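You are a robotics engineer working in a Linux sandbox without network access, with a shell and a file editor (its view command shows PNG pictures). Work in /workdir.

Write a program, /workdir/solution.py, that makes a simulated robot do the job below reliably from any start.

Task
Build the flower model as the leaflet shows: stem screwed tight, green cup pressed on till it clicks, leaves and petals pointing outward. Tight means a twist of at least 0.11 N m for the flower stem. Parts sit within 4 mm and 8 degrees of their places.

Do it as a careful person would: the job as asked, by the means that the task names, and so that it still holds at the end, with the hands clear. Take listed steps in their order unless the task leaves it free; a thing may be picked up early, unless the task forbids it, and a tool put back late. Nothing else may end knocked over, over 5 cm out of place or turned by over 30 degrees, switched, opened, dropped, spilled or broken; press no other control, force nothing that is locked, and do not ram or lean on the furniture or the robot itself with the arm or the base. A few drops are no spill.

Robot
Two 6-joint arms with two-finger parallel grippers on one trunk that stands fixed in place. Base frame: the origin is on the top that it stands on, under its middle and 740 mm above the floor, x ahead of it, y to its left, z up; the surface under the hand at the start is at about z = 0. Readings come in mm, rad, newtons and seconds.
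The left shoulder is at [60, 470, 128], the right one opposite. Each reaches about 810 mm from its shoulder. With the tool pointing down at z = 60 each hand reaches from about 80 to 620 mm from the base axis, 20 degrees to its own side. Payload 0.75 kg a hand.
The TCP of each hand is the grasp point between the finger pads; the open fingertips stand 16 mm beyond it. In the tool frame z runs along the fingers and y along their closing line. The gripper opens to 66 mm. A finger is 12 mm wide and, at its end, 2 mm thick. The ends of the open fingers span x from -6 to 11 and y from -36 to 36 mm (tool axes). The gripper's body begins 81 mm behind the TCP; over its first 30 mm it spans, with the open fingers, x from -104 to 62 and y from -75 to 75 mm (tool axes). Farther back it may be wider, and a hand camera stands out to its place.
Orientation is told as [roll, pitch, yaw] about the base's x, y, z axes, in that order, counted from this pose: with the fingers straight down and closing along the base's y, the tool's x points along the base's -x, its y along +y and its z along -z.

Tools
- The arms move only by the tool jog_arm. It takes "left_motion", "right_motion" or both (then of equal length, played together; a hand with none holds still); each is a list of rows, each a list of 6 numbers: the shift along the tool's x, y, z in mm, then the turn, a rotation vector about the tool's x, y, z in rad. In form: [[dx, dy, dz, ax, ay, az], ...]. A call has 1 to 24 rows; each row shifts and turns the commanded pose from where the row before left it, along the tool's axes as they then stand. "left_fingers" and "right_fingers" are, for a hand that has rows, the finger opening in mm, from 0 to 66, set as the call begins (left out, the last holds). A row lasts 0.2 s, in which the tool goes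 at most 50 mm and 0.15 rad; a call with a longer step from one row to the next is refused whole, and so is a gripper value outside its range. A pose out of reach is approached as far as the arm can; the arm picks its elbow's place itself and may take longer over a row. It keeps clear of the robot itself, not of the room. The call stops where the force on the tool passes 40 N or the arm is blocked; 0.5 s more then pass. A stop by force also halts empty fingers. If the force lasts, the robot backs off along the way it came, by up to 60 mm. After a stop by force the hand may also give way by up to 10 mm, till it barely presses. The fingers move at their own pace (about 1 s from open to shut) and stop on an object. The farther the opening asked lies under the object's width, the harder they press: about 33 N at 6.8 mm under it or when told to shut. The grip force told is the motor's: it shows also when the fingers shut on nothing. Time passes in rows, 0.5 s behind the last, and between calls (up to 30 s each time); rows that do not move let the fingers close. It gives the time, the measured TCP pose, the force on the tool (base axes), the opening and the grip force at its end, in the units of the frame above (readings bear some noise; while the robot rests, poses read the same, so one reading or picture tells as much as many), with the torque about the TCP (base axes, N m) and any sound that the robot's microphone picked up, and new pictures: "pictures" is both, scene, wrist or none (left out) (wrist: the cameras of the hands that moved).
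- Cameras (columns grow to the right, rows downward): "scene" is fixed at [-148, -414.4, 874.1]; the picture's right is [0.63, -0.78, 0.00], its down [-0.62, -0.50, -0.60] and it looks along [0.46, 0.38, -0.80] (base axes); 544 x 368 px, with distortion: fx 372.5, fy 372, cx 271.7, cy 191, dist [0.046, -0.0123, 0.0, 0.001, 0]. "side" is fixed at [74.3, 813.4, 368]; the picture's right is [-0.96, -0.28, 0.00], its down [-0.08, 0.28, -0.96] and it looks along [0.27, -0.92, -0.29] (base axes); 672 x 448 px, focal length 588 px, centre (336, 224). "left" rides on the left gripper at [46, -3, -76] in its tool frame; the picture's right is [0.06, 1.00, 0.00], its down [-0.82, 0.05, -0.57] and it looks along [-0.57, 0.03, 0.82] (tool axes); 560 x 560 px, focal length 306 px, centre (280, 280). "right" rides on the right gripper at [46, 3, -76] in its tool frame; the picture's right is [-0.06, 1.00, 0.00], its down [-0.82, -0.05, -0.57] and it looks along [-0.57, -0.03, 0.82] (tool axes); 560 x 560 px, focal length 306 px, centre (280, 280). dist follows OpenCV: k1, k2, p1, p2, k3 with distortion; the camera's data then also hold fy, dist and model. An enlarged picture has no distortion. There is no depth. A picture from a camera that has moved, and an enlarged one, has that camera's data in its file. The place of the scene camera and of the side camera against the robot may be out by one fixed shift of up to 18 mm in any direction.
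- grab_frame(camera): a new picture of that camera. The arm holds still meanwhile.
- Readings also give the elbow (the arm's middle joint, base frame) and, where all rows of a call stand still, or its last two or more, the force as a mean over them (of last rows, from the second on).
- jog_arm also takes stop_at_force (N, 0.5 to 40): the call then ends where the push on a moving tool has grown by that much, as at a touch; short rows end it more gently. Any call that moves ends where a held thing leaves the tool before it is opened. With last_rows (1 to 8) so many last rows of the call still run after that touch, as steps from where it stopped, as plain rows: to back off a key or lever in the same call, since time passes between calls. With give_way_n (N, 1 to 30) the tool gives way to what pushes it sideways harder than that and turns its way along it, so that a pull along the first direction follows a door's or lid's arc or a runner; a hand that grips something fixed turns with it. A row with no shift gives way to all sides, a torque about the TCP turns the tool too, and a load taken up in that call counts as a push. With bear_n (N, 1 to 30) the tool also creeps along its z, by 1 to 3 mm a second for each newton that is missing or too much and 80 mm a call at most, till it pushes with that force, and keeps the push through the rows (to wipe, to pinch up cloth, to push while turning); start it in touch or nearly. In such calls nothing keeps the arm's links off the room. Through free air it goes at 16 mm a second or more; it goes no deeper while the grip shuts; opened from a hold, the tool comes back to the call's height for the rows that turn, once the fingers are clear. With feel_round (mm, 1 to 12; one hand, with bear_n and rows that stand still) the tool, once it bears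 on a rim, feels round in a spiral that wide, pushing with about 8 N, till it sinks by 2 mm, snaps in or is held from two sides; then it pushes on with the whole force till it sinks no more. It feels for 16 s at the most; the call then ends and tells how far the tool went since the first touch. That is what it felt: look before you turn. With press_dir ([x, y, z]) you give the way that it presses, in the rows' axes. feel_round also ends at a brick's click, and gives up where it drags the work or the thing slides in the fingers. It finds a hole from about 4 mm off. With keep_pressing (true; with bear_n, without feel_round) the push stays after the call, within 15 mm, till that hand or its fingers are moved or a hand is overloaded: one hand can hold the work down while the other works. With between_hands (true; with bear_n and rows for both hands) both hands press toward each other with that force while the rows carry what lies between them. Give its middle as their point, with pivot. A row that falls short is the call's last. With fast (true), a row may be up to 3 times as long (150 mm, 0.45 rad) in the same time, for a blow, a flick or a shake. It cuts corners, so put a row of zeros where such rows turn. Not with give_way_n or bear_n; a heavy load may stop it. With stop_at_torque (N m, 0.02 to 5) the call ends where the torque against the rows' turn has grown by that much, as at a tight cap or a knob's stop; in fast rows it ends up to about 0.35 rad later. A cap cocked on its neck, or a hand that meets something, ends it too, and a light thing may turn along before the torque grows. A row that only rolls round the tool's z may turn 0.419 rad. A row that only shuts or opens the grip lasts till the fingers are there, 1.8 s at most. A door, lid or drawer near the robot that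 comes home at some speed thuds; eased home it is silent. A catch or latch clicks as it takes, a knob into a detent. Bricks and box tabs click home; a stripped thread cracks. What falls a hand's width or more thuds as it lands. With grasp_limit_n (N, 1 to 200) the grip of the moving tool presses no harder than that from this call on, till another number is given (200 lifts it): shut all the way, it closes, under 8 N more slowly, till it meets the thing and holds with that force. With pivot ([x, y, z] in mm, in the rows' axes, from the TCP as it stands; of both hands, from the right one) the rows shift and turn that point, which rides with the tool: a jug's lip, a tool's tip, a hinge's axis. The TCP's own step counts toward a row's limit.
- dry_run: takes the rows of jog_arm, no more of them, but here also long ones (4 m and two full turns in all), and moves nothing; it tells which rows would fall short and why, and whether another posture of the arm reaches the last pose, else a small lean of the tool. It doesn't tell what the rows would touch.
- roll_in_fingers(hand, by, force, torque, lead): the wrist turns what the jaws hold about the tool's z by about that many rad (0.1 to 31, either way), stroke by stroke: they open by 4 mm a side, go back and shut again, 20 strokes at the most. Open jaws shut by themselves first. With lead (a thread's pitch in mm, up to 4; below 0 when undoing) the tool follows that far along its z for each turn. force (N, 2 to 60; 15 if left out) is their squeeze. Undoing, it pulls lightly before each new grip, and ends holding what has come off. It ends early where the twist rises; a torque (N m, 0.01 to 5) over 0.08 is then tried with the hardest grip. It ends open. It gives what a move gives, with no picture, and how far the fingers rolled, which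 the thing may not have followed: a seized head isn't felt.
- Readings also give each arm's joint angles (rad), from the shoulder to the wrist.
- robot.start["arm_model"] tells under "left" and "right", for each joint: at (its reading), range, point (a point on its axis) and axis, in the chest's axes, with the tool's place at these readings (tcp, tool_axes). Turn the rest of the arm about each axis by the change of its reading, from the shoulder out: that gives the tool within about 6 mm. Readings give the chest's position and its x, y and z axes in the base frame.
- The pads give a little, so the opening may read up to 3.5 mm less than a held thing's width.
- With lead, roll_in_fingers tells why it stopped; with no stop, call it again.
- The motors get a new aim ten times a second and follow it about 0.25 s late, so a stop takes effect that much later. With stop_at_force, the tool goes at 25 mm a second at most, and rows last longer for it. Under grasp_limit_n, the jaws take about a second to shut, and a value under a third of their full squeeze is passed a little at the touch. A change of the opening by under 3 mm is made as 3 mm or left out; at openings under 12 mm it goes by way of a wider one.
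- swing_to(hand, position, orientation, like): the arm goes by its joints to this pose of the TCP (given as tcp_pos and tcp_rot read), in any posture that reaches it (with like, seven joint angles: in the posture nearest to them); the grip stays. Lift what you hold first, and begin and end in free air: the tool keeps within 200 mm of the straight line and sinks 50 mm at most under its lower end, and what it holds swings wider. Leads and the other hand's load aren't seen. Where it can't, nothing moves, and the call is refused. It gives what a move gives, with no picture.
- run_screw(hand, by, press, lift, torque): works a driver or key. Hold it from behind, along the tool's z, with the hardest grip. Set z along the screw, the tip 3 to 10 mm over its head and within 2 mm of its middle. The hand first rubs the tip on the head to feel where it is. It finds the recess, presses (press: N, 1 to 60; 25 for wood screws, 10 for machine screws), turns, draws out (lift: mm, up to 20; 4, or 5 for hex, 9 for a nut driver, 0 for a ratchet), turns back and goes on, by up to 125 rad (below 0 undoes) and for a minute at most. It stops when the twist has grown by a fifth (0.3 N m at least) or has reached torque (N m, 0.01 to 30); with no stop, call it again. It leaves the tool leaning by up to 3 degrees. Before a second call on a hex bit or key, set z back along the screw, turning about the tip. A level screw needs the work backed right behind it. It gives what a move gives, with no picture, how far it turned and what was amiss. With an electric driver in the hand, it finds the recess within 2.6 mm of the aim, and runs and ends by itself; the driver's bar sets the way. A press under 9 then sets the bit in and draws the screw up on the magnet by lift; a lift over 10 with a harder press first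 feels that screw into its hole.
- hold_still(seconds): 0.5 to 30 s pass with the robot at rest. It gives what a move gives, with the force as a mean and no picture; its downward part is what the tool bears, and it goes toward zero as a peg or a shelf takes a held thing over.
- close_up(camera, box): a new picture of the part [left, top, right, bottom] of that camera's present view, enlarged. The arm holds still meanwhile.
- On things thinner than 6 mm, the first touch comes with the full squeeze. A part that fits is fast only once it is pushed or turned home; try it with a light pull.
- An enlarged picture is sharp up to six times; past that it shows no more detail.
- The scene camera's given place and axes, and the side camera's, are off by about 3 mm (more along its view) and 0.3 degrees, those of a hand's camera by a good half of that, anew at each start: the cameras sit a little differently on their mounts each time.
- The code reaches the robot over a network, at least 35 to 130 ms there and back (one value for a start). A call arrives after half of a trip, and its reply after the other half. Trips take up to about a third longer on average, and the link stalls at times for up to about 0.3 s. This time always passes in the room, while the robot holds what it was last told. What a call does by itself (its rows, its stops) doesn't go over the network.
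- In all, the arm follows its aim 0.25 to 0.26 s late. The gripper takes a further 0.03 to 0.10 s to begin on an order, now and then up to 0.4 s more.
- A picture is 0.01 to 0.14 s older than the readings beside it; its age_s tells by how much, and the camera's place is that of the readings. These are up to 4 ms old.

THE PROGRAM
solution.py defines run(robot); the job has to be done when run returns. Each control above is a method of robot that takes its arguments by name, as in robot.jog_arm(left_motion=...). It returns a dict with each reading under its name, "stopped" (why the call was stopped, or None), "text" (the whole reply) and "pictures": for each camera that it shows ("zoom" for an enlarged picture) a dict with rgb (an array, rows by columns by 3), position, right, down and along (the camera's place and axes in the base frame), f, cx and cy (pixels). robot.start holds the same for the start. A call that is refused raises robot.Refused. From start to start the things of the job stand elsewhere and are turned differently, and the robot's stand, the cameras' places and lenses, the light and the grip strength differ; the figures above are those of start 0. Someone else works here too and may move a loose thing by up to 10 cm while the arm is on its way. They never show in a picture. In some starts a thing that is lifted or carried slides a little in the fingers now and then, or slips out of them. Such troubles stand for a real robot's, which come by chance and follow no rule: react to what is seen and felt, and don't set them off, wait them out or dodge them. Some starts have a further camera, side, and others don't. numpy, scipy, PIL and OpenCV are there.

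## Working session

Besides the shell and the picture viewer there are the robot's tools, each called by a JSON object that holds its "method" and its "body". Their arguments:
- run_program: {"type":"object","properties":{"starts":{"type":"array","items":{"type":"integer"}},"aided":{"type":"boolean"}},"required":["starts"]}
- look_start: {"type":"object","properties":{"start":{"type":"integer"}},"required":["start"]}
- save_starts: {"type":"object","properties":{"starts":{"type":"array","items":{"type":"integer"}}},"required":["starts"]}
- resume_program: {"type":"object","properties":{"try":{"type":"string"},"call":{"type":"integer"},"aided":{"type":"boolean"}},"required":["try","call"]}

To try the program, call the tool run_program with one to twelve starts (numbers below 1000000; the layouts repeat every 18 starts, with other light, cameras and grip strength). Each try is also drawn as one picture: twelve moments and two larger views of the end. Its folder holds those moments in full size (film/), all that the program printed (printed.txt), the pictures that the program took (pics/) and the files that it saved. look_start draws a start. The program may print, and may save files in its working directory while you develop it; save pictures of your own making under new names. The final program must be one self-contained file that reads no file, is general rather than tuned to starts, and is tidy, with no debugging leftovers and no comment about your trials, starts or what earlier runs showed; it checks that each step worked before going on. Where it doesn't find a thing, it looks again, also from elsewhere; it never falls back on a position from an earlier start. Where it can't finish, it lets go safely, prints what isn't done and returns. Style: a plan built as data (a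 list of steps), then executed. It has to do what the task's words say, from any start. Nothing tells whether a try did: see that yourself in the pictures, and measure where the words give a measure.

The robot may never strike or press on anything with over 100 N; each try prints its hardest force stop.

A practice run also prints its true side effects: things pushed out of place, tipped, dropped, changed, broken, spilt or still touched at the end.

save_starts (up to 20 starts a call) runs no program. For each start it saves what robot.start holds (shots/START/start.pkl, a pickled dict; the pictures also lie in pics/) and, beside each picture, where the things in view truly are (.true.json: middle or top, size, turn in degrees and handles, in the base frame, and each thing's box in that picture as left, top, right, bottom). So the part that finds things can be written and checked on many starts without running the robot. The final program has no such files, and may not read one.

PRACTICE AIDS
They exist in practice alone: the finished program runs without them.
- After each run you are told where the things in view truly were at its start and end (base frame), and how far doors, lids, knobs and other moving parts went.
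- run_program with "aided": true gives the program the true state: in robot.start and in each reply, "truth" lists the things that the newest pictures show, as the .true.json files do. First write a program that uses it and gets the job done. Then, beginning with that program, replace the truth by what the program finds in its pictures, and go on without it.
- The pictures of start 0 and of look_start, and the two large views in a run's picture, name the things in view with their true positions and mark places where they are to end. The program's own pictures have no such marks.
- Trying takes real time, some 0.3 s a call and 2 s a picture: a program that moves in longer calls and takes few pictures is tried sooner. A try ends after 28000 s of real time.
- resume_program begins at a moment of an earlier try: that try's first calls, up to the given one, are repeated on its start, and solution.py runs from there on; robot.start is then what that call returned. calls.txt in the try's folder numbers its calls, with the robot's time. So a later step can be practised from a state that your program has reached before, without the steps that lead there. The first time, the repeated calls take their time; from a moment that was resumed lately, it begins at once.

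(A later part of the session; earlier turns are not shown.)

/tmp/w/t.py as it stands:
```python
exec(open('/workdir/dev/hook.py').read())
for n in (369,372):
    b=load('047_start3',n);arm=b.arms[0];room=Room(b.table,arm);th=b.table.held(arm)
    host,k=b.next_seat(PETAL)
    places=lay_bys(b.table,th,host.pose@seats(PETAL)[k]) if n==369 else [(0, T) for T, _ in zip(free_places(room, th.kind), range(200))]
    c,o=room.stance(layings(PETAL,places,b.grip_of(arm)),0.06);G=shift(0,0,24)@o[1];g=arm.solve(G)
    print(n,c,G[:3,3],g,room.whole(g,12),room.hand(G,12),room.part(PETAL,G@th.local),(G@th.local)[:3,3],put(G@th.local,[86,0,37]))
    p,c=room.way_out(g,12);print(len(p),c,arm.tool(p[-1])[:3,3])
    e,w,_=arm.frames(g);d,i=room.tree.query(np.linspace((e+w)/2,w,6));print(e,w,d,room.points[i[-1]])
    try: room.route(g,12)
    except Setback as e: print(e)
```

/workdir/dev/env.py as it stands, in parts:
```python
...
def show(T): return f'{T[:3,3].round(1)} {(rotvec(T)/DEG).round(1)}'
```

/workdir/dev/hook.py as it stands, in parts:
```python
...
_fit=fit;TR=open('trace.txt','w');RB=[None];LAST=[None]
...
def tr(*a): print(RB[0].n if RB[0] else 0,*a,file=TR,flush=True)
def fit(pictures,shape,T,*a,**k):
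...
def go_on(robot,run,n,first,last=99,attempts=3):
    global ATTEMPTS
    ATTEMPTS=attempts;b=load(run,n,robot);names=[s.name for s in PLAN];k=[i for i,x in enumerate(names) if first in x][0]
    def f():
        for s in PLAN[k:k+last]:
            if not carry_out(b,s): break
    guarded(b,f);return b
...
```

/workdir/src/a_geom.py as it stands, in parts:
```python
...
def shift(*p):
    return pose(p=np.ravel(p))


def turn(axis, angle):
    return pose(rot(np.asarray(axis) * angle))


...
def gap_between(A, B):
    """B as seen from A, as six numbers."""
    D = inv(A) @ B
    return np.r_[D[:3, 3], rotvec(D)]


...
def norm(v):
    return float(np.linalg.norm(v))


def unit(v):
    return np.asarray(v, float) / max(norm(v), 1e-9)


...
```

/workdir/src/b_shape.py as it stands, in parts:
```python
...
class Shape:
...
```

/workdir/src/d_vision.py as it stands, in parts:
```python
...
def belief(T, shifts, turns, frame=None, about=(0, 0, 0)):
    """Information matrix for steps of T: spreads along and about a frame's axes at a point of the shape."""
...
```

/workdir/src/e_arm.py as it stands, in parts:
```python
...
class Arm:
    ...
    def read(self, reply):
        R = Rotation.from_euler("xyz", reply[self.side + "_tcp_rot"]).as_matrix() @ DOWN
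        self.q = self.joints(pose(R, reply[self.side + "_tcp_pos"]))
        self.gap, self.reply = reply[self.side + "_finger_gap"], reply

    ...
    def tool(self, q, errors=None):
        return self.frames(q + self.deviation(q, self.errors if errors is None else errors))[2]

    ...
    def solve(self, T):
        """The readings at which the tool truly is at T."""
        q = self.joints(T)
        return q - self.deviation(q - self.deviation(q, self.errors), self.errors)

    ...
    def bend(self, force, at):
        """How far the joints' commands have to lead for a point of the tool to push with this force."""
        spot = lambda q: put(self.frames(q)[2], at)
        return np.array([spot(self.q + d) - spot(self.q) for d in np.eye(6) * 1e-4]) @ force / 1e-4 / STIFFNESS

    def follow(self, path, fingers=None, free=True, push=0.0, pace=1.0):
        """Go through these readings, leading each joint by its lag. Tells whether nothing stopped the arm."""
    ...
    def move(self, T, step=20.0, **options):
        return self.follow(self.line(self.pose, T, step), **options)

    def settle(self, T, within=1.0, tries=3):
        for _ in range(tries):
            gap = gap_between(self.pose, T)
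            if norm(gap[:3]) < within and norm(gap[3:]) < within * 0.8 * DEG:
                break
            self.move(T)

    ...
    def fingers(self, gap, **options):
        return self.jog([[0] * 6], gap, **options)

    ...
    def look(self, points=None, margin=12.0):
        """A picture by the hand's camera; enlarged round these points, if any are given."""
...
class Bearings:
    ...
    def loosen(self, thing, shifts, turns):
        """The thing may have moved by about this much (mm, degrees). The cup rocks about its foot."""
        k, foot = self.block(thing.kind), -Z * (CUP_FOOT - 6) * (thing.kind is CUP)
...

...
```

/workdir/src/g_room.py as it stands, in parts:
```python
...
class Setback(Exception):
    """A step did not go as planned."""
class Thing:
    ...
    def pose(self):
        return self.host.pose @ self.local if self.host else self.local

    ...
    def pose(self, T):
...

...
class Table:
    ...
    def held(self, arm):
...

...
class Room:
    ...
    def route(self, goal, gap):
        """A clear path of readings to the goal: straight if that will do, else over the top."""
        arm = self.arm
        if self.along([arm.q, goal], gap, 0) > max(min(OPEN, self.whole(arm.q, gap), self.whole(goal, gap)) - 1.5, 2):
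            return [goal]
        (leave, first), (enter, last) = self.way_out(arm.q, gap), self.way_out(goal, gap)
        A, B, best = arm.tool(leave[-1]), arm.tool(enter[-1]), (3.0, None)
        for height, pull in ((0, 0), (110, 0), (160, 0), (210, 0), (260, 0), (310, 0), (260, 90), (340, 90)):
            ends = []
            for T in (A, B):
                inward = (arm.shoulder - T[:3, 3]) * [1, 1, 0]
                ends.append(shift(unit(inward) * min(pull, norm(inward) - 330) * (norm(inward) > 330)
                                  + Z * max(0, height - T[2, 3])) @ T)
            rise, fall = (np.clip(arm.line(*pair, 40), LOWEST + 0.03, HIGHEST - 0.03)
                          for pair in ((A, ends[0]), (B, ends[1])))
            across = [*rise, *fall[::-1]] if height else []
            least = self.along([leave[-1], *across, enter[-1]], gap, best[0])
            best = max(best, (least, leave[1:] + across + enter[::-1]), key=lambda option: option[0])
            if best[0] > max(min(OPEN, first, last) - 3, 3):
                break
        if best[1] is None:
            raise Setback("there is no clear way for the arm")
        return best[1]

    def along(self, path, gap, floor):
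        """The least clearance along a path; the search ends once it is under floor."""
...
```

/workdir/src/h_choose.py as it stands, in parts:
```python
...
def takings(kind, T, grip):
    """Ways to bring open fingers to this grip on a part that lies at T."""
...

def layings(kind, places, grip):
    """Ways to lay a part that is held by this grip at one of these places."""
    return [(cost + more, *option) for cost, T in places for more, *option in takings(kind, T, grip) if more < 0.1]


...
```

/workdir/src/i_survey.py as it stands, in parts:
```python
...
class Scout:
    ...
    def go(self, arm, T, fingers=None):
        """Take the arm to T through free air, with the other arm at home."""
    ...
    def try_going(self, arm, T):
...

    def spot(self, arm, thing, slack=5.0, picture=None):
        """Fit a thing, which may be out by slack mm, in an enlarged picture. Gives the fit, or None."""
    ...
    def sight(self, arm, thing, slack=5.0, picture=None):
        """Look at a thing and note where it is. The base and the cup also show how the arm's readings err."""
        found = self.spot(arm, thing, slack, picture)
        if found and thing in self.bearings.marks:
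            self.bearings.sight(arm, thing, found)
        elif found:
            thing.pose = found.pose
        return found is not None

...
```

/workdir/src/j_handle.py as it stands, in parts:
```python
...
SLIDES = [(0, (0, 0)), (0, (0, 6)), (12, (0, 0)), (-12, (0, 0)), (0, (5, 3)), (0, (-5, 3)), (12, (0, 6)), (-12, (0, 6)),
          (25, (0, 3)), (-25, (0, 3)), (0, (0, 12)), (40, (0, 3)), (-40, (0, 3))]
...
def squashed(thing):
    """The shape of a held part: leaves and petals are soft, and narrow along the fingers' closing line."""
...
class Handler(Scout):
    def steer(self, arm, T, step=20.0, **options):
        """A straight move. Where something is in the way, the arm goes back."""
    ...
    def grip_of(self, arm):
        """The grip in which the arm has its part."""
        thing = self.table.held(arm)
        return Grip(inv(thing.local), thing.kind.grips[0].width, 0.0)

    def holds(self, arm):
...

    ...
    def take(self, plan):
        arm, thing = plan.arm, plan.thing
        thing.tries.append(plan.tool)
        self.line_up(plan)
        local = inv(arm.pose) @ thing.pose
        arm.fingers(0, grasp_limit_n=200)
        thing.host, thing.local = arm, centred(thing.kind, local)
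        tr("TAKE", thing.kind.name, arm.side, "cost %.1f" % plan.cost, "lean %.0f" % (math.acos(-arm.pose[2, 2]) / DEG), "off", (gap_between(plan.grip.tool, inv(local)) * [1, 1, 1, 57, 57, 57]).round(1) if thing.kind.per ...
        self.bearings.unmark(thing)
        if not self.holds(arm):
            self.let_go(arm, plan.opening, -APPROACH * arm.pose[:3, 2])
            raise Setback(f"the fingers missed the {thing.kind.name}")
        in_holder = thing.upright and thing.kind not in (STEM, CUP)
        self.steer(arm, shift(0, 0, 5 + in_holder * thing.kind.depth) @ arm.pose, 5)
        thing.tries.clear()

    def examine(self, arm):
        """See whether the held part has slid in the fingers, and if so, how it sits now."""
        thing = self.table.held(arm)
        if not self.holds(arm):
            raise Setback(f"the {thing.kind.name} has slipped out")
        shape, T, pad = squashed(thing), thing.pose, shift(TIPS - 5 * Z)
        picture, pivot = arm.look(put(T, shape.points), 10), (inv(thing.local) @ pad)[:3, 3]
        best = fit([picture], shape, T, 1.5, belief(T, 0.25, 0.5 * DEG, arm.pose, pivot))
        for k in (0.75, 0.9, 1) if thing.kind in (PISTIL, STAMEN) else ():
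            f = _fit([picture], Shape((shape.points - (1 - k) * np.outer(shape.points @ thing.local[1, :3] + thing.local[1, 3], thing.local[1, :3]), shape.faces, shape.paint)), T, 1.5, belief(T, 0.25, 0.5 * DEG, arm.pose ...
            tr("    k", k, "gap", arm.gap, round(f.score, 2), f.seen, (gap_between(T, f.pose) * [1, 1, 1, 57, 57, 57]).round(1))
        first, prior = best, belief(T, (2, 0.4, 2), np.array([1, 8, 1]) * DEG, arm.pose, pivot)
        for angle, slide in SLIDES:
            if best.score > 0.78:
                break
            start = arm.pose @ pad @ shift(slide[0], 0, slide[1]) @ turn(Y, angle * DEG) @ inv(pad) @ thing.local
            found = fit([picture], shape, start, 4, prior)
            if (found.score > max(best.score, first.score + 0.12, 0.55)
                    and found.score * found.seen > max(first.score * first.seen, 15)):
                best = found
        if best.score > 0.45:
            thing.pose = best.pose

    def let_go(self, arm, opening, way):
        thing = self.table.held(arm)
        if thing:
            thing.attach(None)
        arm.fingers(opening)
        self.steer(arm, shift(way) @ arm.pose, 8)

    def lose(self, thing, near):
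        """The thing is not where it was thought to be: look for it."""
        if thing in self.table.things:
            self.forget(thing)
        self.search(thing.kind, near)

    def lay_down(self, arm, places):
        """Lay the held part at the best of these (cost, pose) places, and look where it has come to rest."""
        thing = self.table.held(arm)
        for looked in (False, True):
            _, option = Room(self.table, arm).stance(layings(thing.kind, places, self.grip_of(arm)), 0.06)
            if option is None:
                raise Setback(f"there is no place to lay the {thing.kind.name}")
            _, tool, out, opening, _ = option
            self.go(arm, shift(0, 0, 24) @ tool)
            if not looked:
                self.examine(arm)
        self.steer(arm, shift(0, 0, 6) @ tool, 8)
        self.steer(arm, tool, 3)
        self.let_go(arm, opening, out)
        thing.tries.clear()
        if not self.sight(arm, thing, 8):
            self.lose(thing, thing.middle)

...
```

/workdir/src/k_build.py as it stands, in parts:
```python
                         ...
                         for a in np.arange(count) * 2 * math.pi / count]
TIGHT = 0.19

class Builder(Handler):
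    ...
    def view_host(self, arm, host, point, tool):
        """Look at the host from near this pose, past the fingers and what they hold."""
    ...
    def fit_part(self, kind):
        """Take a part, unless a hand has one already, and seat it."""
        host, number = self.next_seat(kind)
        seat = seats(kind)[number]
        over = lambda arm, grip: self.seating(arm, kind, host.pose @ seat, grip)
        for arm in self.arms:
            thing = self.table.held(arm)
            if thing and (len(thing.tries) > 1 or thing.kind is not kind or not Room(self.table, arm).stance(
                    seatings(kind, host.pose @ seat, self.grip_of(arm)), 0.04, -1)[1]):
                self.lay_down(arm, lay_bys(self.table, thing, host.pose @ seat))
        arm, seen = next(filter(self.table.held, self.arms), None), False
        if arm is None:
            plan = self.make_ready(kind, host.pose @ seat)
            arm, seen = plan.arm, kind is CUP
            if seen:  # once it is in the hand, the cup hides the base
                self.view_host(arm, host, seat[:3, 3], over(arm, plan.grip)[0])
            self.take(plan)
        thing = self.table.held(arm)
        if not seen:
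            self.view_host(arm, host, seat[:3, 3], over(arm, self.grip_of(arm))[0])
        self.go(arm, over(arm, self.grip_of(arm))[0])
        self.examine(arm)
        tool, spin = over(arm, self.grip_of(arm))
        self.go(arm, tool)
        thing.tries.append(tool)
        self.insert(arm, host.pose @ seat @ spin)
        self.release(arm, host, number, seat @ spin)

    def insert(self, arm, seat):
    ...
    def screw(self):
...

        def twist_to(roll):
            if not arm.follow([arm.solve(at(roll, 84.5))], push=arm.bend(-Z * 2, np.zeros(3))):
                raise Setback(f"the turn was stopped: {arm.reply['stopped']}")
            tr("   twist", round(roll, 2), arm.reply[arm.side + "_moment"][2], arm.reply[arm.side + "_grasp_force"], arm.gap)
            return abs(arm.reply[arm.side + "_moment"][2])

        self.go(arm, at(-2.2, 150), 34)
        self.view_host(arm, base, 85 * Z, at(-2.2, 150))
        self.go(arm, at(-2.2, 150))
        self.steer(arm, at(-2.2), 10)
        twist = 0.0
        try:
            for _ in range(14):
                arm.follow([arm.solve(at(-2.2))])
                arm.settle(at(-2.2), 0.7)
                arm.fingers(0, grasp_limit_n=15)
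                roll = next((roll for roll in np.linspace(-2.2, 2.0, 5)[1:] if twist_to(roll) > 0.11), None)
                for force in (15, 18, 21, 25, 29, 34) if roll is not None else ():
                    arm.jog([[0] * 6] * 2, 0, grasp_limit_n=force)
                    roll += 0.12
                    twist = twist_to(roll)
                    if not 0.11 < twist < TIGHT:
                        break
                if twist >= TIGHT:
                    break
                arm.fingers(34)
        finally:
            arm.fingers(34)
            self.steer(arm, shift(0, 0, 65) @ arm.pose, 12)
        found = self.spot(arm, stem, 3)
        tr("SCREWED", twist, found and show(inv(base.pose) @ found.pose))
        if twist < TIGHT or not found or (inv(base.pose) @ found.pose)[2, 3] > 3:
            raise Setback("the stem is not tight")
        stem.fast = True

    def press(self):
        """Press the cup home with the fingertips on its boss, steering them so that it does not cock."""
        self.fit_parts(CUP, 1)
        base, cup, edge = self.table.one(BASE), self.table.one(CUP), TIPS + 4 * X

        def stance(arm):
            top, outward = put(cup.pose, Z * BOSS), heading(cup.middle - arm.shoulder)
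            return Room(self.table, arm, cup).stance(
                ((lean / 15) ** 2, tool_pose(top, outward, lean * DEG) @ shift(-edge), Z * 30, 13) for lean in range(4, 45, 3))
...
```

```bash
cd /workdir && python3 - <<'E'
p='src/g_room.py';s=open(p).read()
a=s.index("        for height, pull in ((0, 0)");b=s.index("            rise, fall = (")
s=s[:a]+'''        for height, pull, ahead in DETOURS:
            ends = []
            for T in (A, B):
                inward = (arm.shoulder - T[:3, 3]) * [1, 1, 0]
                ends.append(shift(unit(inward) * np.clip(norm(inward) - 330, 0, pull)
                                  + Z * max(0, height - T[2, 3]) + X * max(0, ahead - T[0, 3])) @ T)
'''+s[b:]
s+='''# The height to rise to, how far to draw in toward the shoulder, and how far to keep ahead of the camera's pole.
DETOURS = ([(height, 0, -999) for height in (0, 110, 160, 210, 260, 310)]
           + [(height, pull, ahead) for ahead in (-999, 200, 280) for pull in (90, 180) for height in (260, 340)])
'''
open(p,'w').write(s)

p='src/h_choose.py';s=open(p).read()
s=s.replace('''def layings(kind, places, grip):
    """Ways to lay a part that is held by this grip at one of these places."""
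    return [(cost + more, *option) for cost, T in places for more, *option in takings(kind, T, grip) if more < 0.1]
''','''def layings(kind, places, grip, tries=()):
    """Ways to lay a part that is held by this grip at one of these places."""
    return [(cost + more + 3 * sum(norm(tool[:3, 3] - U[:3, 3]) < 80 for U in tries), tool, *rest)
            for cost, T in places for more, tool, *rest in takings(kind, T, grip) if more < 0.1]
''')
open(p,'w').write(s)

p='src/i_survey.py';s=open(p).read()
s=s.replace('''        found = self.spot(arm, thing, slack, picture)
        if found and thing in self.bearings.marks:
''','''        found = self.spot(arm, thing, slack, picture)
        if found and thing in self.bearings.marks:
            if np.linalg.inv(found.information)[5, 5] > DEG ** 2:
                return False
''')
open(p,'w').write(s)

p='src/j_handle.py';s=open(p).read()
a=s.index("    def examine(self");b=s.index("    def let_go(self")
s=s[:a]+'''    def examine(self, arm):
        """See how the held part sits in the fingers. Tells whether it was clearly seen."""
        thing = self.table.held(arm)
        if not self.holds(arm):
            raise Setback(f"the {thing.kind.name} has slipped out")
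        shape, T, pad = squashed(thing), thing.pose, shift(TIPS - 5 * Z)
        picture, pivot = arm.look(put(T, shape.points), 10), (inv(thing.local) @ pad)[:3, 3]
        best = fit([picture], shape, T, 1.5, belief(T, 0.25, 0.5 * DEG, arm.pose, pivot))
        for k in (0.75, 0.9, 1) if thing.kind in (PISTIL, STAMEN) else ():
            f = _fit([picture], Shape((shape.points - (1 - k) * np.outer(shape.points @ thing.local[1, :3] + thing.local[1, 3], thing.local[1, :3]), shape.faces, shape.paint)), T, 1.5, belief(T, 0.25, 0.5 * DEG, arm.pose, pivot))
            tr("    k", k, "gap", arm.gap, round(f.score, 2), f.seen, (gap_between(T, f.pose) * [1, 1, 1, 57, 57, 57]).round(1))
        first, prior = best, belief(T, (2, 0.4, 2), np.array([1, 8, 1]) * DEG, arm.pose, pivot)
        merit = lambda found: (found.score - 0.4) * found.seen - norm(gap_between(T, found.pose)[3:]) / DEG / 2
        for angle, slide in SLIDES:
            if best.score > (0.82 if best is first else 0.92):
                break
            start = arm.pose @ pad @ shift(slide[0], 0, slide[1]) @ turn(Y, angle * DEG) @ inv(pad) @ thing.local
            found = fit([picture], shape, start, 4, prior)
            if found.score > first.score + 0.1 and merit(found) > merit(best):
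                best = found
        moved_by = gap_between(T, best.pose)
        clear = best.seen >= 20 and best.score > (0.85 if norm(moved_by[3:]) > 6 * DEG else 0.65)
        tr("EXAMINED", round(first.score, 2), round(best.score, 2), best.seen, (moved_by * [1, 1, 1, 57, 57, 57]).round(1), clear)
        if clear:
            thing.pose = best.pose
        return clear

    def examine_at(self, arm, T):
        """Go to T with the held part and examine it: there, or else against another background."""
        inward = unit((arm.shoulder - T[:3, 3]) * [1, 1, 0])
        self.go(arm, T)
        for offset in (0 * Z, 110 * inward + 40 * Z, 200 * inward + 60 * Z):
            if (not offset.any() or self.try_going(arm, shift(offset) @ T)) and self.examine(arm):
                break

'''+s[b:]
s=s.replace('''        thing.tries.clear()

    def examine(self''','''        thing.tries.clear()
        self.examine(arm)

    def examine(self''')
s=s.replace("layings(thing.kind, places, self.grip_of(arm)), 0.06)","layings(thing.kind, places, self.grip_of(arm), tries), 0.06)")
s=s.replace('''        thing = self.table.held(arm)
        for looked in (False, True):''','''        thing = self.table.held(arm)
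        tries = list(thing.tries)
        for looked in (False, True):''')
s=s.replace('''            self.go(arm, shift(0, 0, 24) @ tool)
            if not looked:
''','''            thing.tries.append(tool)
            self.go(arm, shift(0, 0, 24) @ tool)
            if not looked:
''')
open(p,'w').write(s)

p='src/k_build.py';s=open(p).read()
s=s.replace('''        self.go(arm, over(arm, self.grip_of(arm))[0])
        self.examine(arm)
''','''        self.examine_at(arm, over(arm, self.grip_of(arm))[0])
''')
s=s.replace("TIGHT = 0.19","SNUG, FIRM, TIGHT = 0.12, 0.18, 0.22  # N m as read, with the wrist's friction")
a=s.index("        def twist_to(roll):");b=s.index("    def press(self")
s=s[:a]+'''        def twist_to(roll):
            """Turn, pressing down so that the base does not turn along. Gives the twist."""
            q = arm.solve(at(roll, (arm.pose[2, 3] - base.pose[2, 3] - 1).clip(70, 85)))
            if not arm.follow([q] * 3, push=arm.bend(-Z * 7, np.zeros(3))):
                raise Setback(f"the turn was stopped: {arm.reply['stopped']}")
            tr("   twist", round(roll, 2), arm.reply[arm.side + "_moment"][2], arm.reply[arm.side + "_grasp_force"], arm.reply[arm.side + "_ft_force"][2], round(arm.pose[2, 3] - base.pose[2, 3], 1))
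            return arm.reply[arm.side + "_moment"][2]

        self.go(arm, at(-2.2, 150), 34)
        self.view_host(arm, base, 85 * Z, at(-2.2, 150))
        self.go(arm, at(-2.2, 150))
        self.steer(arm, at(-2.2), 10)
        twists = [0.0]
        try:
            for _ in range(14):
                arm.follow([arm.solve(at(-2.2))])
                arm.settle(at(-2.2), 0.7)
                arm.fingers(0, grasp_limit_n=15)
                roll = next((roll for roll in np.linspace(-2.2, 2.0, 6)[1:] if twist_to(roll) > SNUG), None)
                for force in (18, 21, 25, 29, 34, 200) if roll is not None else ():
                    arm.jog([[0] * 6] * 2, 0, grasp_limit_n=force)
                    roll += 0.08
                    twists.append(twist_to(roll))
                    if not SNUG < twists[-1] < TIGHT:
                        break
                if twists[-1] > SNUG and max(twists) >= FIRM:
                    break
                arm.move(arm.pose, free=False)
                arm.fingers(34)
        finally:
            arm.move(arm.pose, free=False)
            arm.fingers(34)
            self.steer(arm, shift(0, 0, 65) @ arm.pose, 12)
        self.bearings.loosen(base, (1, 1, 0.1), (0.1, 0.1, 10))
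        self.view_host(arm, base, 85 * Z, at(-2.2, 150))
        found = self.spot(arm, stem, 3)
        tr("SCREWED", twists, found and show(inv(base.pose) @ found.pose))
        if max(twists) < FIRM or found and (inv(base.pose) @ found.pose)[2, 3] > 3:
            raise Setback("the stem is not tight")
        stem.fast = True

'''+s[b:]
open(p,'w').write(s)
E
cd /tmp/w; python3 t.py; cd /workdir; cat > solution.py <<'E'
exec(open('/workdir/dev/hook.py').read())
def run(robot): go_on(robot,'047_start0',98,'screw',1,2)
E
```

```text
369 0.9700392305354288 [135.44 -38.66  55.19] [-1.45  0.84  0.99  0.03  1.27  0.88] 24.000004220025016 26.58607709568591 24.000000000000004 [142.14 -32.08  37.77] [ 75.44 -97.63  33.32]
1 24.000004220025016 [135.44 -38.66  55.19]
[ 86.66 243.9  332.29] [120.59 -43.92 254.57] [107.93  94.42  83.16  79.53  84.68  96.15] [ 26.93 -22.29 252.38]
372 0.003062476266275938 [ 128.6  -118.22   57.96] [-1.45  0.96  0.78 -0.08  1.12  0.34] 23.99997032166827 28.716486536521757 23.999999999999986 [ 128.96 -116.6    37.77] [ 109.08 -207.98   33.32]
2 31.999940640833913 [ 128.6  -124.22   65.96]
[ 90.75 220.46 302.22] [126.91 -73.04 251.46] [ 97.27  86.32  81.86  87.14  98.61 112.13] [ 26.93 -22.29 252.38]
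```

{"method": "resume_program", "body": {"try": "047_start0", "call": 98}}

```text
start 0: the program ran to its end; ended at 315 s after 87 calls; force stops 0; side effects: none; picture: runs/048_start0/film.png
truly, at the start (base frame, mm): flower model base middle [338.0, -11.0, 26.0], turned 87.0 degrees; model petal middle [213.0, 347.0, 5.0], turned 25.0 degrees; model petal middle [345.0, 284.0, 35.0], turned -90.0 degrees; model petal middle [430.0, 284.0, 35.0], turned -90.0 degrees; model petal middle [300.0, 164.0, 35.0], turned -90.0 degrees; model petal middle [390.0, 164.0, 35.0], turned -90.0 degrees; model leaf middle [460.0, -340.0, 41.0], turned -90.0 degrees; model leaf middle [341.0, -431.0, 3.0], turned -166.0 degrees; model stamen middle [253.0, -195.0, 44.0], turned -90.0 degrees; model stamen middle [253.0, -237.0, 44.0], turned -90.0 degrees; model stamen middle [253.0, -279.0, 44.0], turned -90.0 degrees; model stamen middle [253.0, -321.0, 44.0], turned -90.0 degrees; model stamen middle [253.0, -363.0, 44.0], turned -90.0 degrees; model pistil middle [278.0, -137.0, 47.0], turned 37.0 degrees; flower stem middle [305.0, -230.0, 67.0], turned -90.0 degrees; sepal cup middle [400.0, -195.0, 34.0], turned -90.0 degrees
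truly, at the end (base frame, mm): flower model base middle [338.0, -11.0, 26.0], turned 87.0 degrees; model petal middle [213.0, 347.0, 5.0], turned 25.0 degrees; model petal middle [345.0, 284.0, 35.0], turned -90.0 degrees; model petal middle [430.0, 284.0, 35.0], turned -90.0 degrees; model petal middle [300.0, 164.0, 35.0], turned -90.0 degrees; model petal middle [390.0, 164.0, 35.0], turned -90.0 degrees; model leaf middle [460.0, -340.0, 41.0], turned -90.0 degrees; model leaf middle [341.0, -431.0, 3.0], turned -166.0 degrees; model stamen middle [253.0, -195.0, 44.0], turned -90.0 degrees; model stamen middle [253.0, -237.0, 44.0], turned -90.0 degrees; model stamen middle [253.0, -279.0, 44.0], turned -90.0 degrees; model stamen middle [253.0, -321.0, 44.0], turned -90.0 degrees; model stamen middle [253.0, -363.0, 44.0], turned -90.0 degrees; model pistil middle [278.0, -137.0, 47.0], turned 37.0 degrees; flower stem middle [338.0, -11.0, 91.0], turned -136.0 degrees; sepal cup middle [400.0, -195.0, 34.0], turned -90.0 degrees
```

```bash
cd /workdir; cat > dev/tw.sh <<'E'
cut -c1-130 /workdir/runs/$1/trace.txt | awk '$2=="twist"{printf "(%s %s g%s f%s z%s) ",$3,$4,$5,$6,$7} /SCREWED/{print "\n" $0}'
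E
bash dev/tw.sh $(ls runs | tail -1); grep -v twist runs/$(ls runs | tail -1)/trace.txt | cut -c1-130
```

```text
(-1.36 -0.03 g12.8 f6.4 z85.1) (-0.52 0.07 g12.5 f5.2 z84.7) (0.32 0.03 g12.9 f13.5 z84.3) (1.16 0.04 g15.6 f8.5 z83.2) (2.0 0.09 g15.8 f11.8 z82.4) (-1.36 0.05 g16.0 f12.0 z85.9) (-0.52 0.05 g15.7 f10.4 z85.7) (0.32 0.06 g15.7 f11.0 z85.4) (1.16 0.04 g16.1 f9.4 z85.2) (2.0 0.06 g16.5 f13.3 z84.9) (-1.36 0.04 g12.9 f6.3 z85.8) (-0.52 0.03 g13.0 f2.9 z85.7) (0.32 0.05 g12.1 f2.4 z85.4) (1.16 0.01 g12.5 f4.1 z85.2) (2.0 0.06 g12.8 f9.6 z84.9) (-1.36 0.02 g15.7 f5.8 z88.0) (-0.52 0.06 g15.4 f17.1 z87.2) (0.32 0.0 g16.0 f10.6 z87.0) (1.16 0.04 g16.0 f11.7 z87.1) (2.0 0.03 g15.2 f9.1 z86.8) (-1.36 0.04 g16.0 f6.5 z82.9) (-0.52 0.09 g15.6 f7.5 z83.0) (0.32 0.04 g15.8 f13.8 z82.7) (1.16 0.03 g15.9 f0.8 z82.4) (2.0 0.06 g16.3 f5.9 z82.2) (-1.36 0.01 g15.9 f3.1 z84.4) (-0.52 0.02 g16.2 f5.6 z84.2) (0.32 0.04 g16.2 f8.8 z84.0) (1.16 0.04 g16.0 f15.3 z83.7) (2.0 0.14 g16.0 f14.8 z83.3) (2.08 0.15 g16.4 f17.4 z82.4) (2.16 0.18 g19.6 f9.2 z82.5) (2.24 0.23 g19.7 f8.2 z82.4) 
185 SCREWED [0.0, 0.15, 0.18, 0.23] [0.1 0.  0.7] [  0.1   0.7 -46.2]
100 view 2.49 [  5. -55.   0.]
102  fit spot base 0.87 272 [337.7 -11.   33. ] tilt 0.3 d [-0.9  0.8  0.8] [0.3 0.2 0. ]
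181 view 2.49 [  5. -55.   0.]
184  fit spot base 0.84 275 [338.2 -11.1  32.3] tilt 0.3 d [ 0.2  0.3 -0.1] [-0.  -0.1 -0.2]
185  fit spot stem 0.99 233 [338.2 -11.   33.1] tilt 0.6 d [0.1 0.1 0.4] [-0.2  0.7 -1.2]
185 SCREWED [0.0, 0.15, 0.18, 0.23] [0.1 0.  0.7] [  0.1   0.7 -46.2]
185 STATE screw the stem tight
```

```bash
cd /workdir && ls && wc -l src/* && cat solution.py && cat dev/hook.py && cat src/a_geom.py src/b_shape.py
```

```text
dev
mont.py
pics
runs
shots
solution.py
src
start0
v
   98 src/a_geom.py
  113 src/b_shape.py
  137 src/c_parts.py
  242 src/d_vision.py
  260 src/e_arm.py
   87 src/f_find.py
  224 src/g_room.py
   87 src/h_choose.py
  222 src/i_survey.py
  188 src/j_handle.py
  280 src/k_build.py
   45 src/l_plan.py
 1983 total
exec(open('/workdir/dev/hook.py').read())
def run(robot): go_on(robot,'047_start0',98,'screw',1,2)
"""dev hooks: trace of fits with overlays, state saving"""
exec(open('/workdir/dev/env.py').read())
import io
_fit=fit;TR=open('trace.txt','w');RB=[None];LAST=[None]
KN={id(getattr(k,a)):k.name for k in(TRAY,BOARD,BASE,CUP,STEM,LEAF,PETAL,PISTIL,STAMEN) for a in('shape','bare')};KN[id(STALK)]='stalk'
def tr(*a): print(RB[0].n if RB[0] else 0,*a,file=TR,flush=True)
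def fit(pictures,shape,T,*a,**k):
    f=_fit(pictures,shape,T,*a,**k);c=sys._getframe(1).f_code.co_name
    if c not in('identify','scan'):
        n=RB[0].n;nm=KN.get(id(shape),'held');key=(n,nm)
        if LAST[0] is None or LAST[0][0]!=key or f.score>LAST[0][1]:
            LAST[0]=(key,f.score);d=gap_between(T,f.pose)
            tr(' fit',c,nm,'%.2f'%f.score,f.seen,f.pose[:3,3].round(1),'tilt %.1f'%(math.acos(min(1,f.pose[2,2]))/DEG),'d',d[:3].round(1),(d[3:]/DEG).round(1))
            if len(pictures)==1: cv2.imwrite(f'o{n:04d}_{nm}.jpg',overlay(pictures[0],[(shape,f.pose)]))
    return f
CL=('Arm','Thing','Table','Bearings','Scout','Builder')
def dump(b,name=None):
    R=RB[0];ids={};out=[]
    def enc(o):
        if isinstance(o,Kind): return ('K',o.name)
        if isinstance(o,Logged): return ('R',)
        if type(o).__name__ in CL:
            if id(o) not in ids:
                ids[id(o)]=len(out);out.append(None);out[ids[id(o)]]=(type(o).__name__,{k:enc(v) for k,v in o.__dict__.items() if k!='reply'})
            return ('O',ids[id(o)])
        if isinstance(o,list): return ('L',[enc(x) for x in o])
        return ('V',o)
    enc(b);st={**R.start,'pictures':{k:{**v,'rgb':v['rgb']} for k,v in R.start['pictures'].items() if k in('left','right')}}
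    if not os.path.exists('start.pkl'): pickle.dump(st,open('start.pkl','wb'))
    pickle.dump((R.n,out),open(f'state{R.n:04d}.pkl','wb'));tr('STATE',name)
def load(run,n,robot=None):
    st=pickle.load(open(f'/workdir/runs/{run}/start.pkl','rb'));n,out=pickle.load(open(f'/workdir/runs/{run}/state{n:04d}.pkl','rb'))
    R=None
    if robot: R=RB[0]=Logged(robot,st);R.n=n
    objs=[object.__new__(globals()['Builder' if c=='Scout' and 'Builder' in globals() else c]) for c,_ in out]
    KK={k.name:k for k in(TRAY,BOARD,BASE,*PARTS)}
    def dec(e): return KK[e[1]] if e[0]=='K' else R if e[0]=='R' else objs[e[1]] if e[0]=='O' else [dec(x) for x in e[1]] if e[0]=='L' else e[1]
    for o,(c,d) in zip(objs,out): o.__dict__.update({k:dec(v) for k,v in d.items()})
    for t in objs[0].table.things: t.__dict__.setdefault('fast',t.kind is STEM and t.seat is not None);t.__dict__.setdefault('tries',[])
    if robot:
        for a in objs[0].arms: a.read(robot.start);a.clicked=False
    return objs[0]
MID={'petal':[40,0,13],'leaf':[44,0,20.5],'stamen':[0,0,21],'pistil':[0,0,25],'stem':[0,0,58.5],'cup':[0,0,-11],'base':[0,0,-6]}
def check(b,st):
    th={}
    for f in glob.glob(f'/workdir/shots/{st%18}/pics/*.true.json'):
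        for t in json.load(open(f))['things']: th[(t['name'],tuple(t['centre']))]=t
    s=''
    for t in b.table.things:
        k=t.kind
        if k.name not in MID: s+=f' {k.name}{t.pose[:2,3].round()}/{heading(t.pose[:3,0])/DEG:.1f}';continue
        p=put(t.pose,MID[k.name]);c=min((x for x in th.values() if k.name in x['name']),key=lambda x:norm(p-x['centre']))
        s+=f" {k.name[:4]}({','.join('%.0f'%x for x in p-c['centre'])}"+(f" t{math.acos(min(1,t.pose[2,2]))/DEG-c['tilt']:.0f} y{wrap(heading(t.pose[:3,0])/DEG-c['yaw'],360):.0f}" if k in(PETAL,LEAF) else '')+')'
    return s+' missing '+str([k.name for k in b.missing()])
def startno(): return int(os.getcwd().split('start')[-1])
def guarded(b,f):
    try: f()
    except Exception:
        dump(b,'crash');raise
_run=run
def go_on(robot,run,n,first,last=99,attempts=3):
    global ATTEMPTS
    ATTEMPTS=attempts;b=load(run,n,robot);names=[s.name for s in PLAN];k=[i for i,x in enumerate(names) if first in x][0]
    def f():
        for s in PLAN[k:k+last]:
            if not carry_out(b,s): break
    guarded(b,f);return b
def whole(robot,attempts=4):
    global ATTEMPTS
    ATTEMPTS=attempts;RB[0]=Logged(robot);_run(RB[0])
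import heapq
import math
from collections import namedtuple
from functools import lru_cache

import cv2
import numpy as np
from scipy.spatial import ConvexHull, cKDTree
from scipy.spatial.transform import Rotation

# ----------------------------------------------------------------------------
# Geometry. Poses are 4 x 4 matrices, lengths are mm, angles are rad.
# ----------------------------------------------------------------------------
DEG = math.pi / 180
X, Y, Z = np.eye(3)
DOWN = np.diag([-1.0, 1.0, -1.0])


def rot(vector):
    return cv2.Rodrigues(np.asarray(vector, float))[0]


def rotvec(R):
    return Rotation.from_matrix(R[:3, :3]).as_rotvec()


def pose(R=np.eye(3), p=(0, 0, 0)):
    T = np.eye(4)
    T[:3, :3], T[:3, 3] = R, p
    return T


def shift(*p):
    return pose(p=np.ravel(p))


def turn(axis, angle):
    return pose(rot(np.asarray(axis) * angle))


def inv(T):
    return pose(T[:3, :3].T, -T[:3, :3].T @ T[:3, 3])


def put(T, points):
    return np.asarray(points, float) @ T[:3, :3].T + T[:3, 3]


def step_of(d):
    """The pose that six numbers (shift, rotation vector) stand for."""
    return pose(rot(d[3:]), d[:3])


def gap_between(A, B):
    """B as seen from A, as six numbers."""
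    D = inv(A) @ B
    return np.r_[D[:3, 3], rotvec(D)]


def blend(A, B, share):
    return A @ step_of(gap_between(A, B) * share)


def norm(v):
    return float(np.linalg.norm(v))


def unit(v):
    return np.asarray(v, float) / max(norm(v), 1e-9)


def wrap(angle, period=2 * math.pi):
    return (angle + period / 2) % period - period / 2


def heading(v):
    return math.atan2(v[1], v[0])


def angle_between(a, b):
    return math.atan2(norm(np.cross(a, b)), float(np.dot(a, b)))


def swing(a, b):
    """The smallest rotation that takes direction a to direction b."""
    axis = np.cross(a, b)
    if norm(axis) < 1e-9:
        axis = np.cross(a, X if abs(unit(a)[0]) < 0.9 else Y)
    return rot(unit(axis) * angle_between(a, b))


def tool_pose(p, yaw=0.0, lean=0.0):
    """Fingers down, the camera looking toward yaw; lean tips the fingers that way."""
    return pose(rot(Z * yaw) @ rot(-Y * lean) @ DOWN, p)


def ramp(x, low, high):
    return np.clip((x - low) / (high - low), 0, 1)


# ----------------------------------------------------------------------------
# Shapes: triangle meshes whose faces carry a paint.
# ----------------------------------------------------------------------------
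# hue and its half width (degrees), least and most chroma, shade (0 black .. 9 bright)
Paint = namedtuple("Paint", "hue width least most shade")
PAINTS = {
    "air": None,
    "pink": Paint(-8, 30, 0.16, 9, 7),
    "magenta": Paint(-2, 30, 0.25, 9, 4),
    "green": Paint(150, 27, 0.16, 9, 5),
    "green side": Paint(150, 27, 0.16, 9, 3),
    "lime": Paint(115, 22, 0.2, 9, 7),
    "lime side": Paint(115, 24, 0.2, 9, 4),
    "yellow": Paint(70, 16, 0.72, 9, 7),
    "cream": Paint(85, 45, 0.04, 0.42, 6),
    "label": Paint(82, 25, 0.2, 0.8, 8),
    "wood": Paint(58, 25, 0.18, 0.9, 6),
    "felt": Paint(0, 999, -1, 0.3, 3),
    "paper": Paint(0, 999, -1, 0.25, 8),
    "steel": Paint(0, 999, -1, 0.3, 8),
    "slate": Paint(0, 999, -1, 0.3, 2),
    "finger": Paint(0, 999, -1, 0.3, 1),
    "hole": Paint(0, 999, -1, 9, 0),
    "blank": None,
}
PAINT = {name: k for k, name in enumerate(PAINTS)}


def loft(rings, paint, caps=None):
    """Skin over rings that run anticlockwise about the way from the first to the last."""
    rings = np.asarray(rings, float)
    m, n = rings.shape[:2]
    bands = [paint] * (m - 1) if isinstance(paint, str) else list(paint)
    first, last = caps or (bands[0], bands[-1])
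    a = np.arange(n)
    b = (a + 1) % n
    faces, paints = [], []
    for k, band in enumerate(bands):
        lo, hi = k * n, (k + 1) * n
        faces += [np.c_[lo + a, lo + b, hi + b], np.c_[lo + a, hi + b, hi + a]]
        paints += [band] * (2 * n)
    top = (m - 1) * n
    faces += [np.c_[b, a, np.full(n, m * n)], np.c_[top + a, top + b, np.full(n, m * n + 1)]]
    paints += [first] * n + [last] * n
    points = np.vstack([rings.reshape(-1, 3), rings[0].mean(0), rings[-1].mean(0)])
    return points, np.vstack(faces), np.array([PAINT[name] for name in paints])


def circle(r, z, n=20, at=(0, 0)):
    a = np.arange(n) * 2 * math.pi / n
    return np.c_[at[0] + r * np.cos(a), at[1] + r * np.sin(a), np.full(n, z)]


def oblong(hx, hy, z, r=0.0):
    """A rectangle of these half sizes, its corners rounded by r."""
    points = []
    for k, (sx, sy) in enumerate(((1, 1), (-1, 1), (-1, -1), (1, -1))):
        for a in (np.array([0, 30, 60, 90]) + 90 * k) * DEG if r else [0]:
            points.append([sx * (hx - r) + r * math.cos(a), sy * (hy - r) + r * math.sin(a), z])
    return np.array(points)


def lathe(profile, paint, caps=None, n=20):
    return loft([circle(r, z, n) for r, z in profile], paint, caps)


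def decal(ring, paint):
    """A flat patch that faces up."""
    k = np.arange(1, len(ring) - 1)
    return np.asarray(ring, float), np.c_[0 * k, k, k + 1], np.full(len(k), PAINT[paint])


def moved(T, piece):
    return put(T, piece[0]), piece[1], piece[2]


class Shape:
    def __init__(self, *pieces):
        starts = np.cumsum([0] + [len(p[0]) for p in pieces])
        self.points = np.vstack([p[0] for p in pieces])
        self.faces = np.vstack([p[1] + s for p, s in zip(pieces, starts)])
        self.paint = np.concatenate([p[2] for p in pieces])
        corner = self.points[self.faces]
        self.normals = np.cross(corner[:, 1] - corner[:, 0], corner[:, 2] - corner[:, 0])
        self.levels = np.einsum("ij,ij->i", self.normals, corner[:, 0])
        self.edges = np.stack([self.faces, np.roll(self.faces, -1, 1)], 2).reshape(-1, 2)
        self.owner = np.repeat(np.arange(len(self.faces)), 3)
        owners = {tuple(e): f for e, f in zip(self.edges.tolist(), self.owner)}
        self.other = np.array([owners.get((b, a), -1) for a, b in self.edges.tolist()])
        self.middle = (self.points.min(0) + self.points.max(0)) / 2
        self.radius = np.linalg.norm(self.points - self.middle, axis=1).max()

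    def cloud(self, spacing):
        """Points all over the surface, about this far apart."""
        spots = []
        for a, b, c in self.points[self.faces]:
            n = int(max(norm(b - a), norm(c - a), norm(c - b)) / spacing) + 1
            i, j = np.triu_indices(n + 1)
            spots.append(a + np.outer(i / n, b - a) + np.outer(1 - j / n, c - a))
        spots = np.vstack(spots)
        return spots[np.unique(np.round(spots / spacing), axis=0, return_index=True)[1]]

    def facing(self, T):
        """Which faces look toward a camera in whose frame the shape stands at T."""
        return self.normals @ inv(T)[:3, 3] > self.levels

    def outline_edges(self, T):
        front = self.facing(T)
        shown = front[self.owner] & (self.paint[self.owner] != PAINT["blank"])
        rim = (self.other < 0) | ~front[self.other]
        return self.edges[shown & (rim | (self.paint[self.owner] < self.paint[self.other]))]
```

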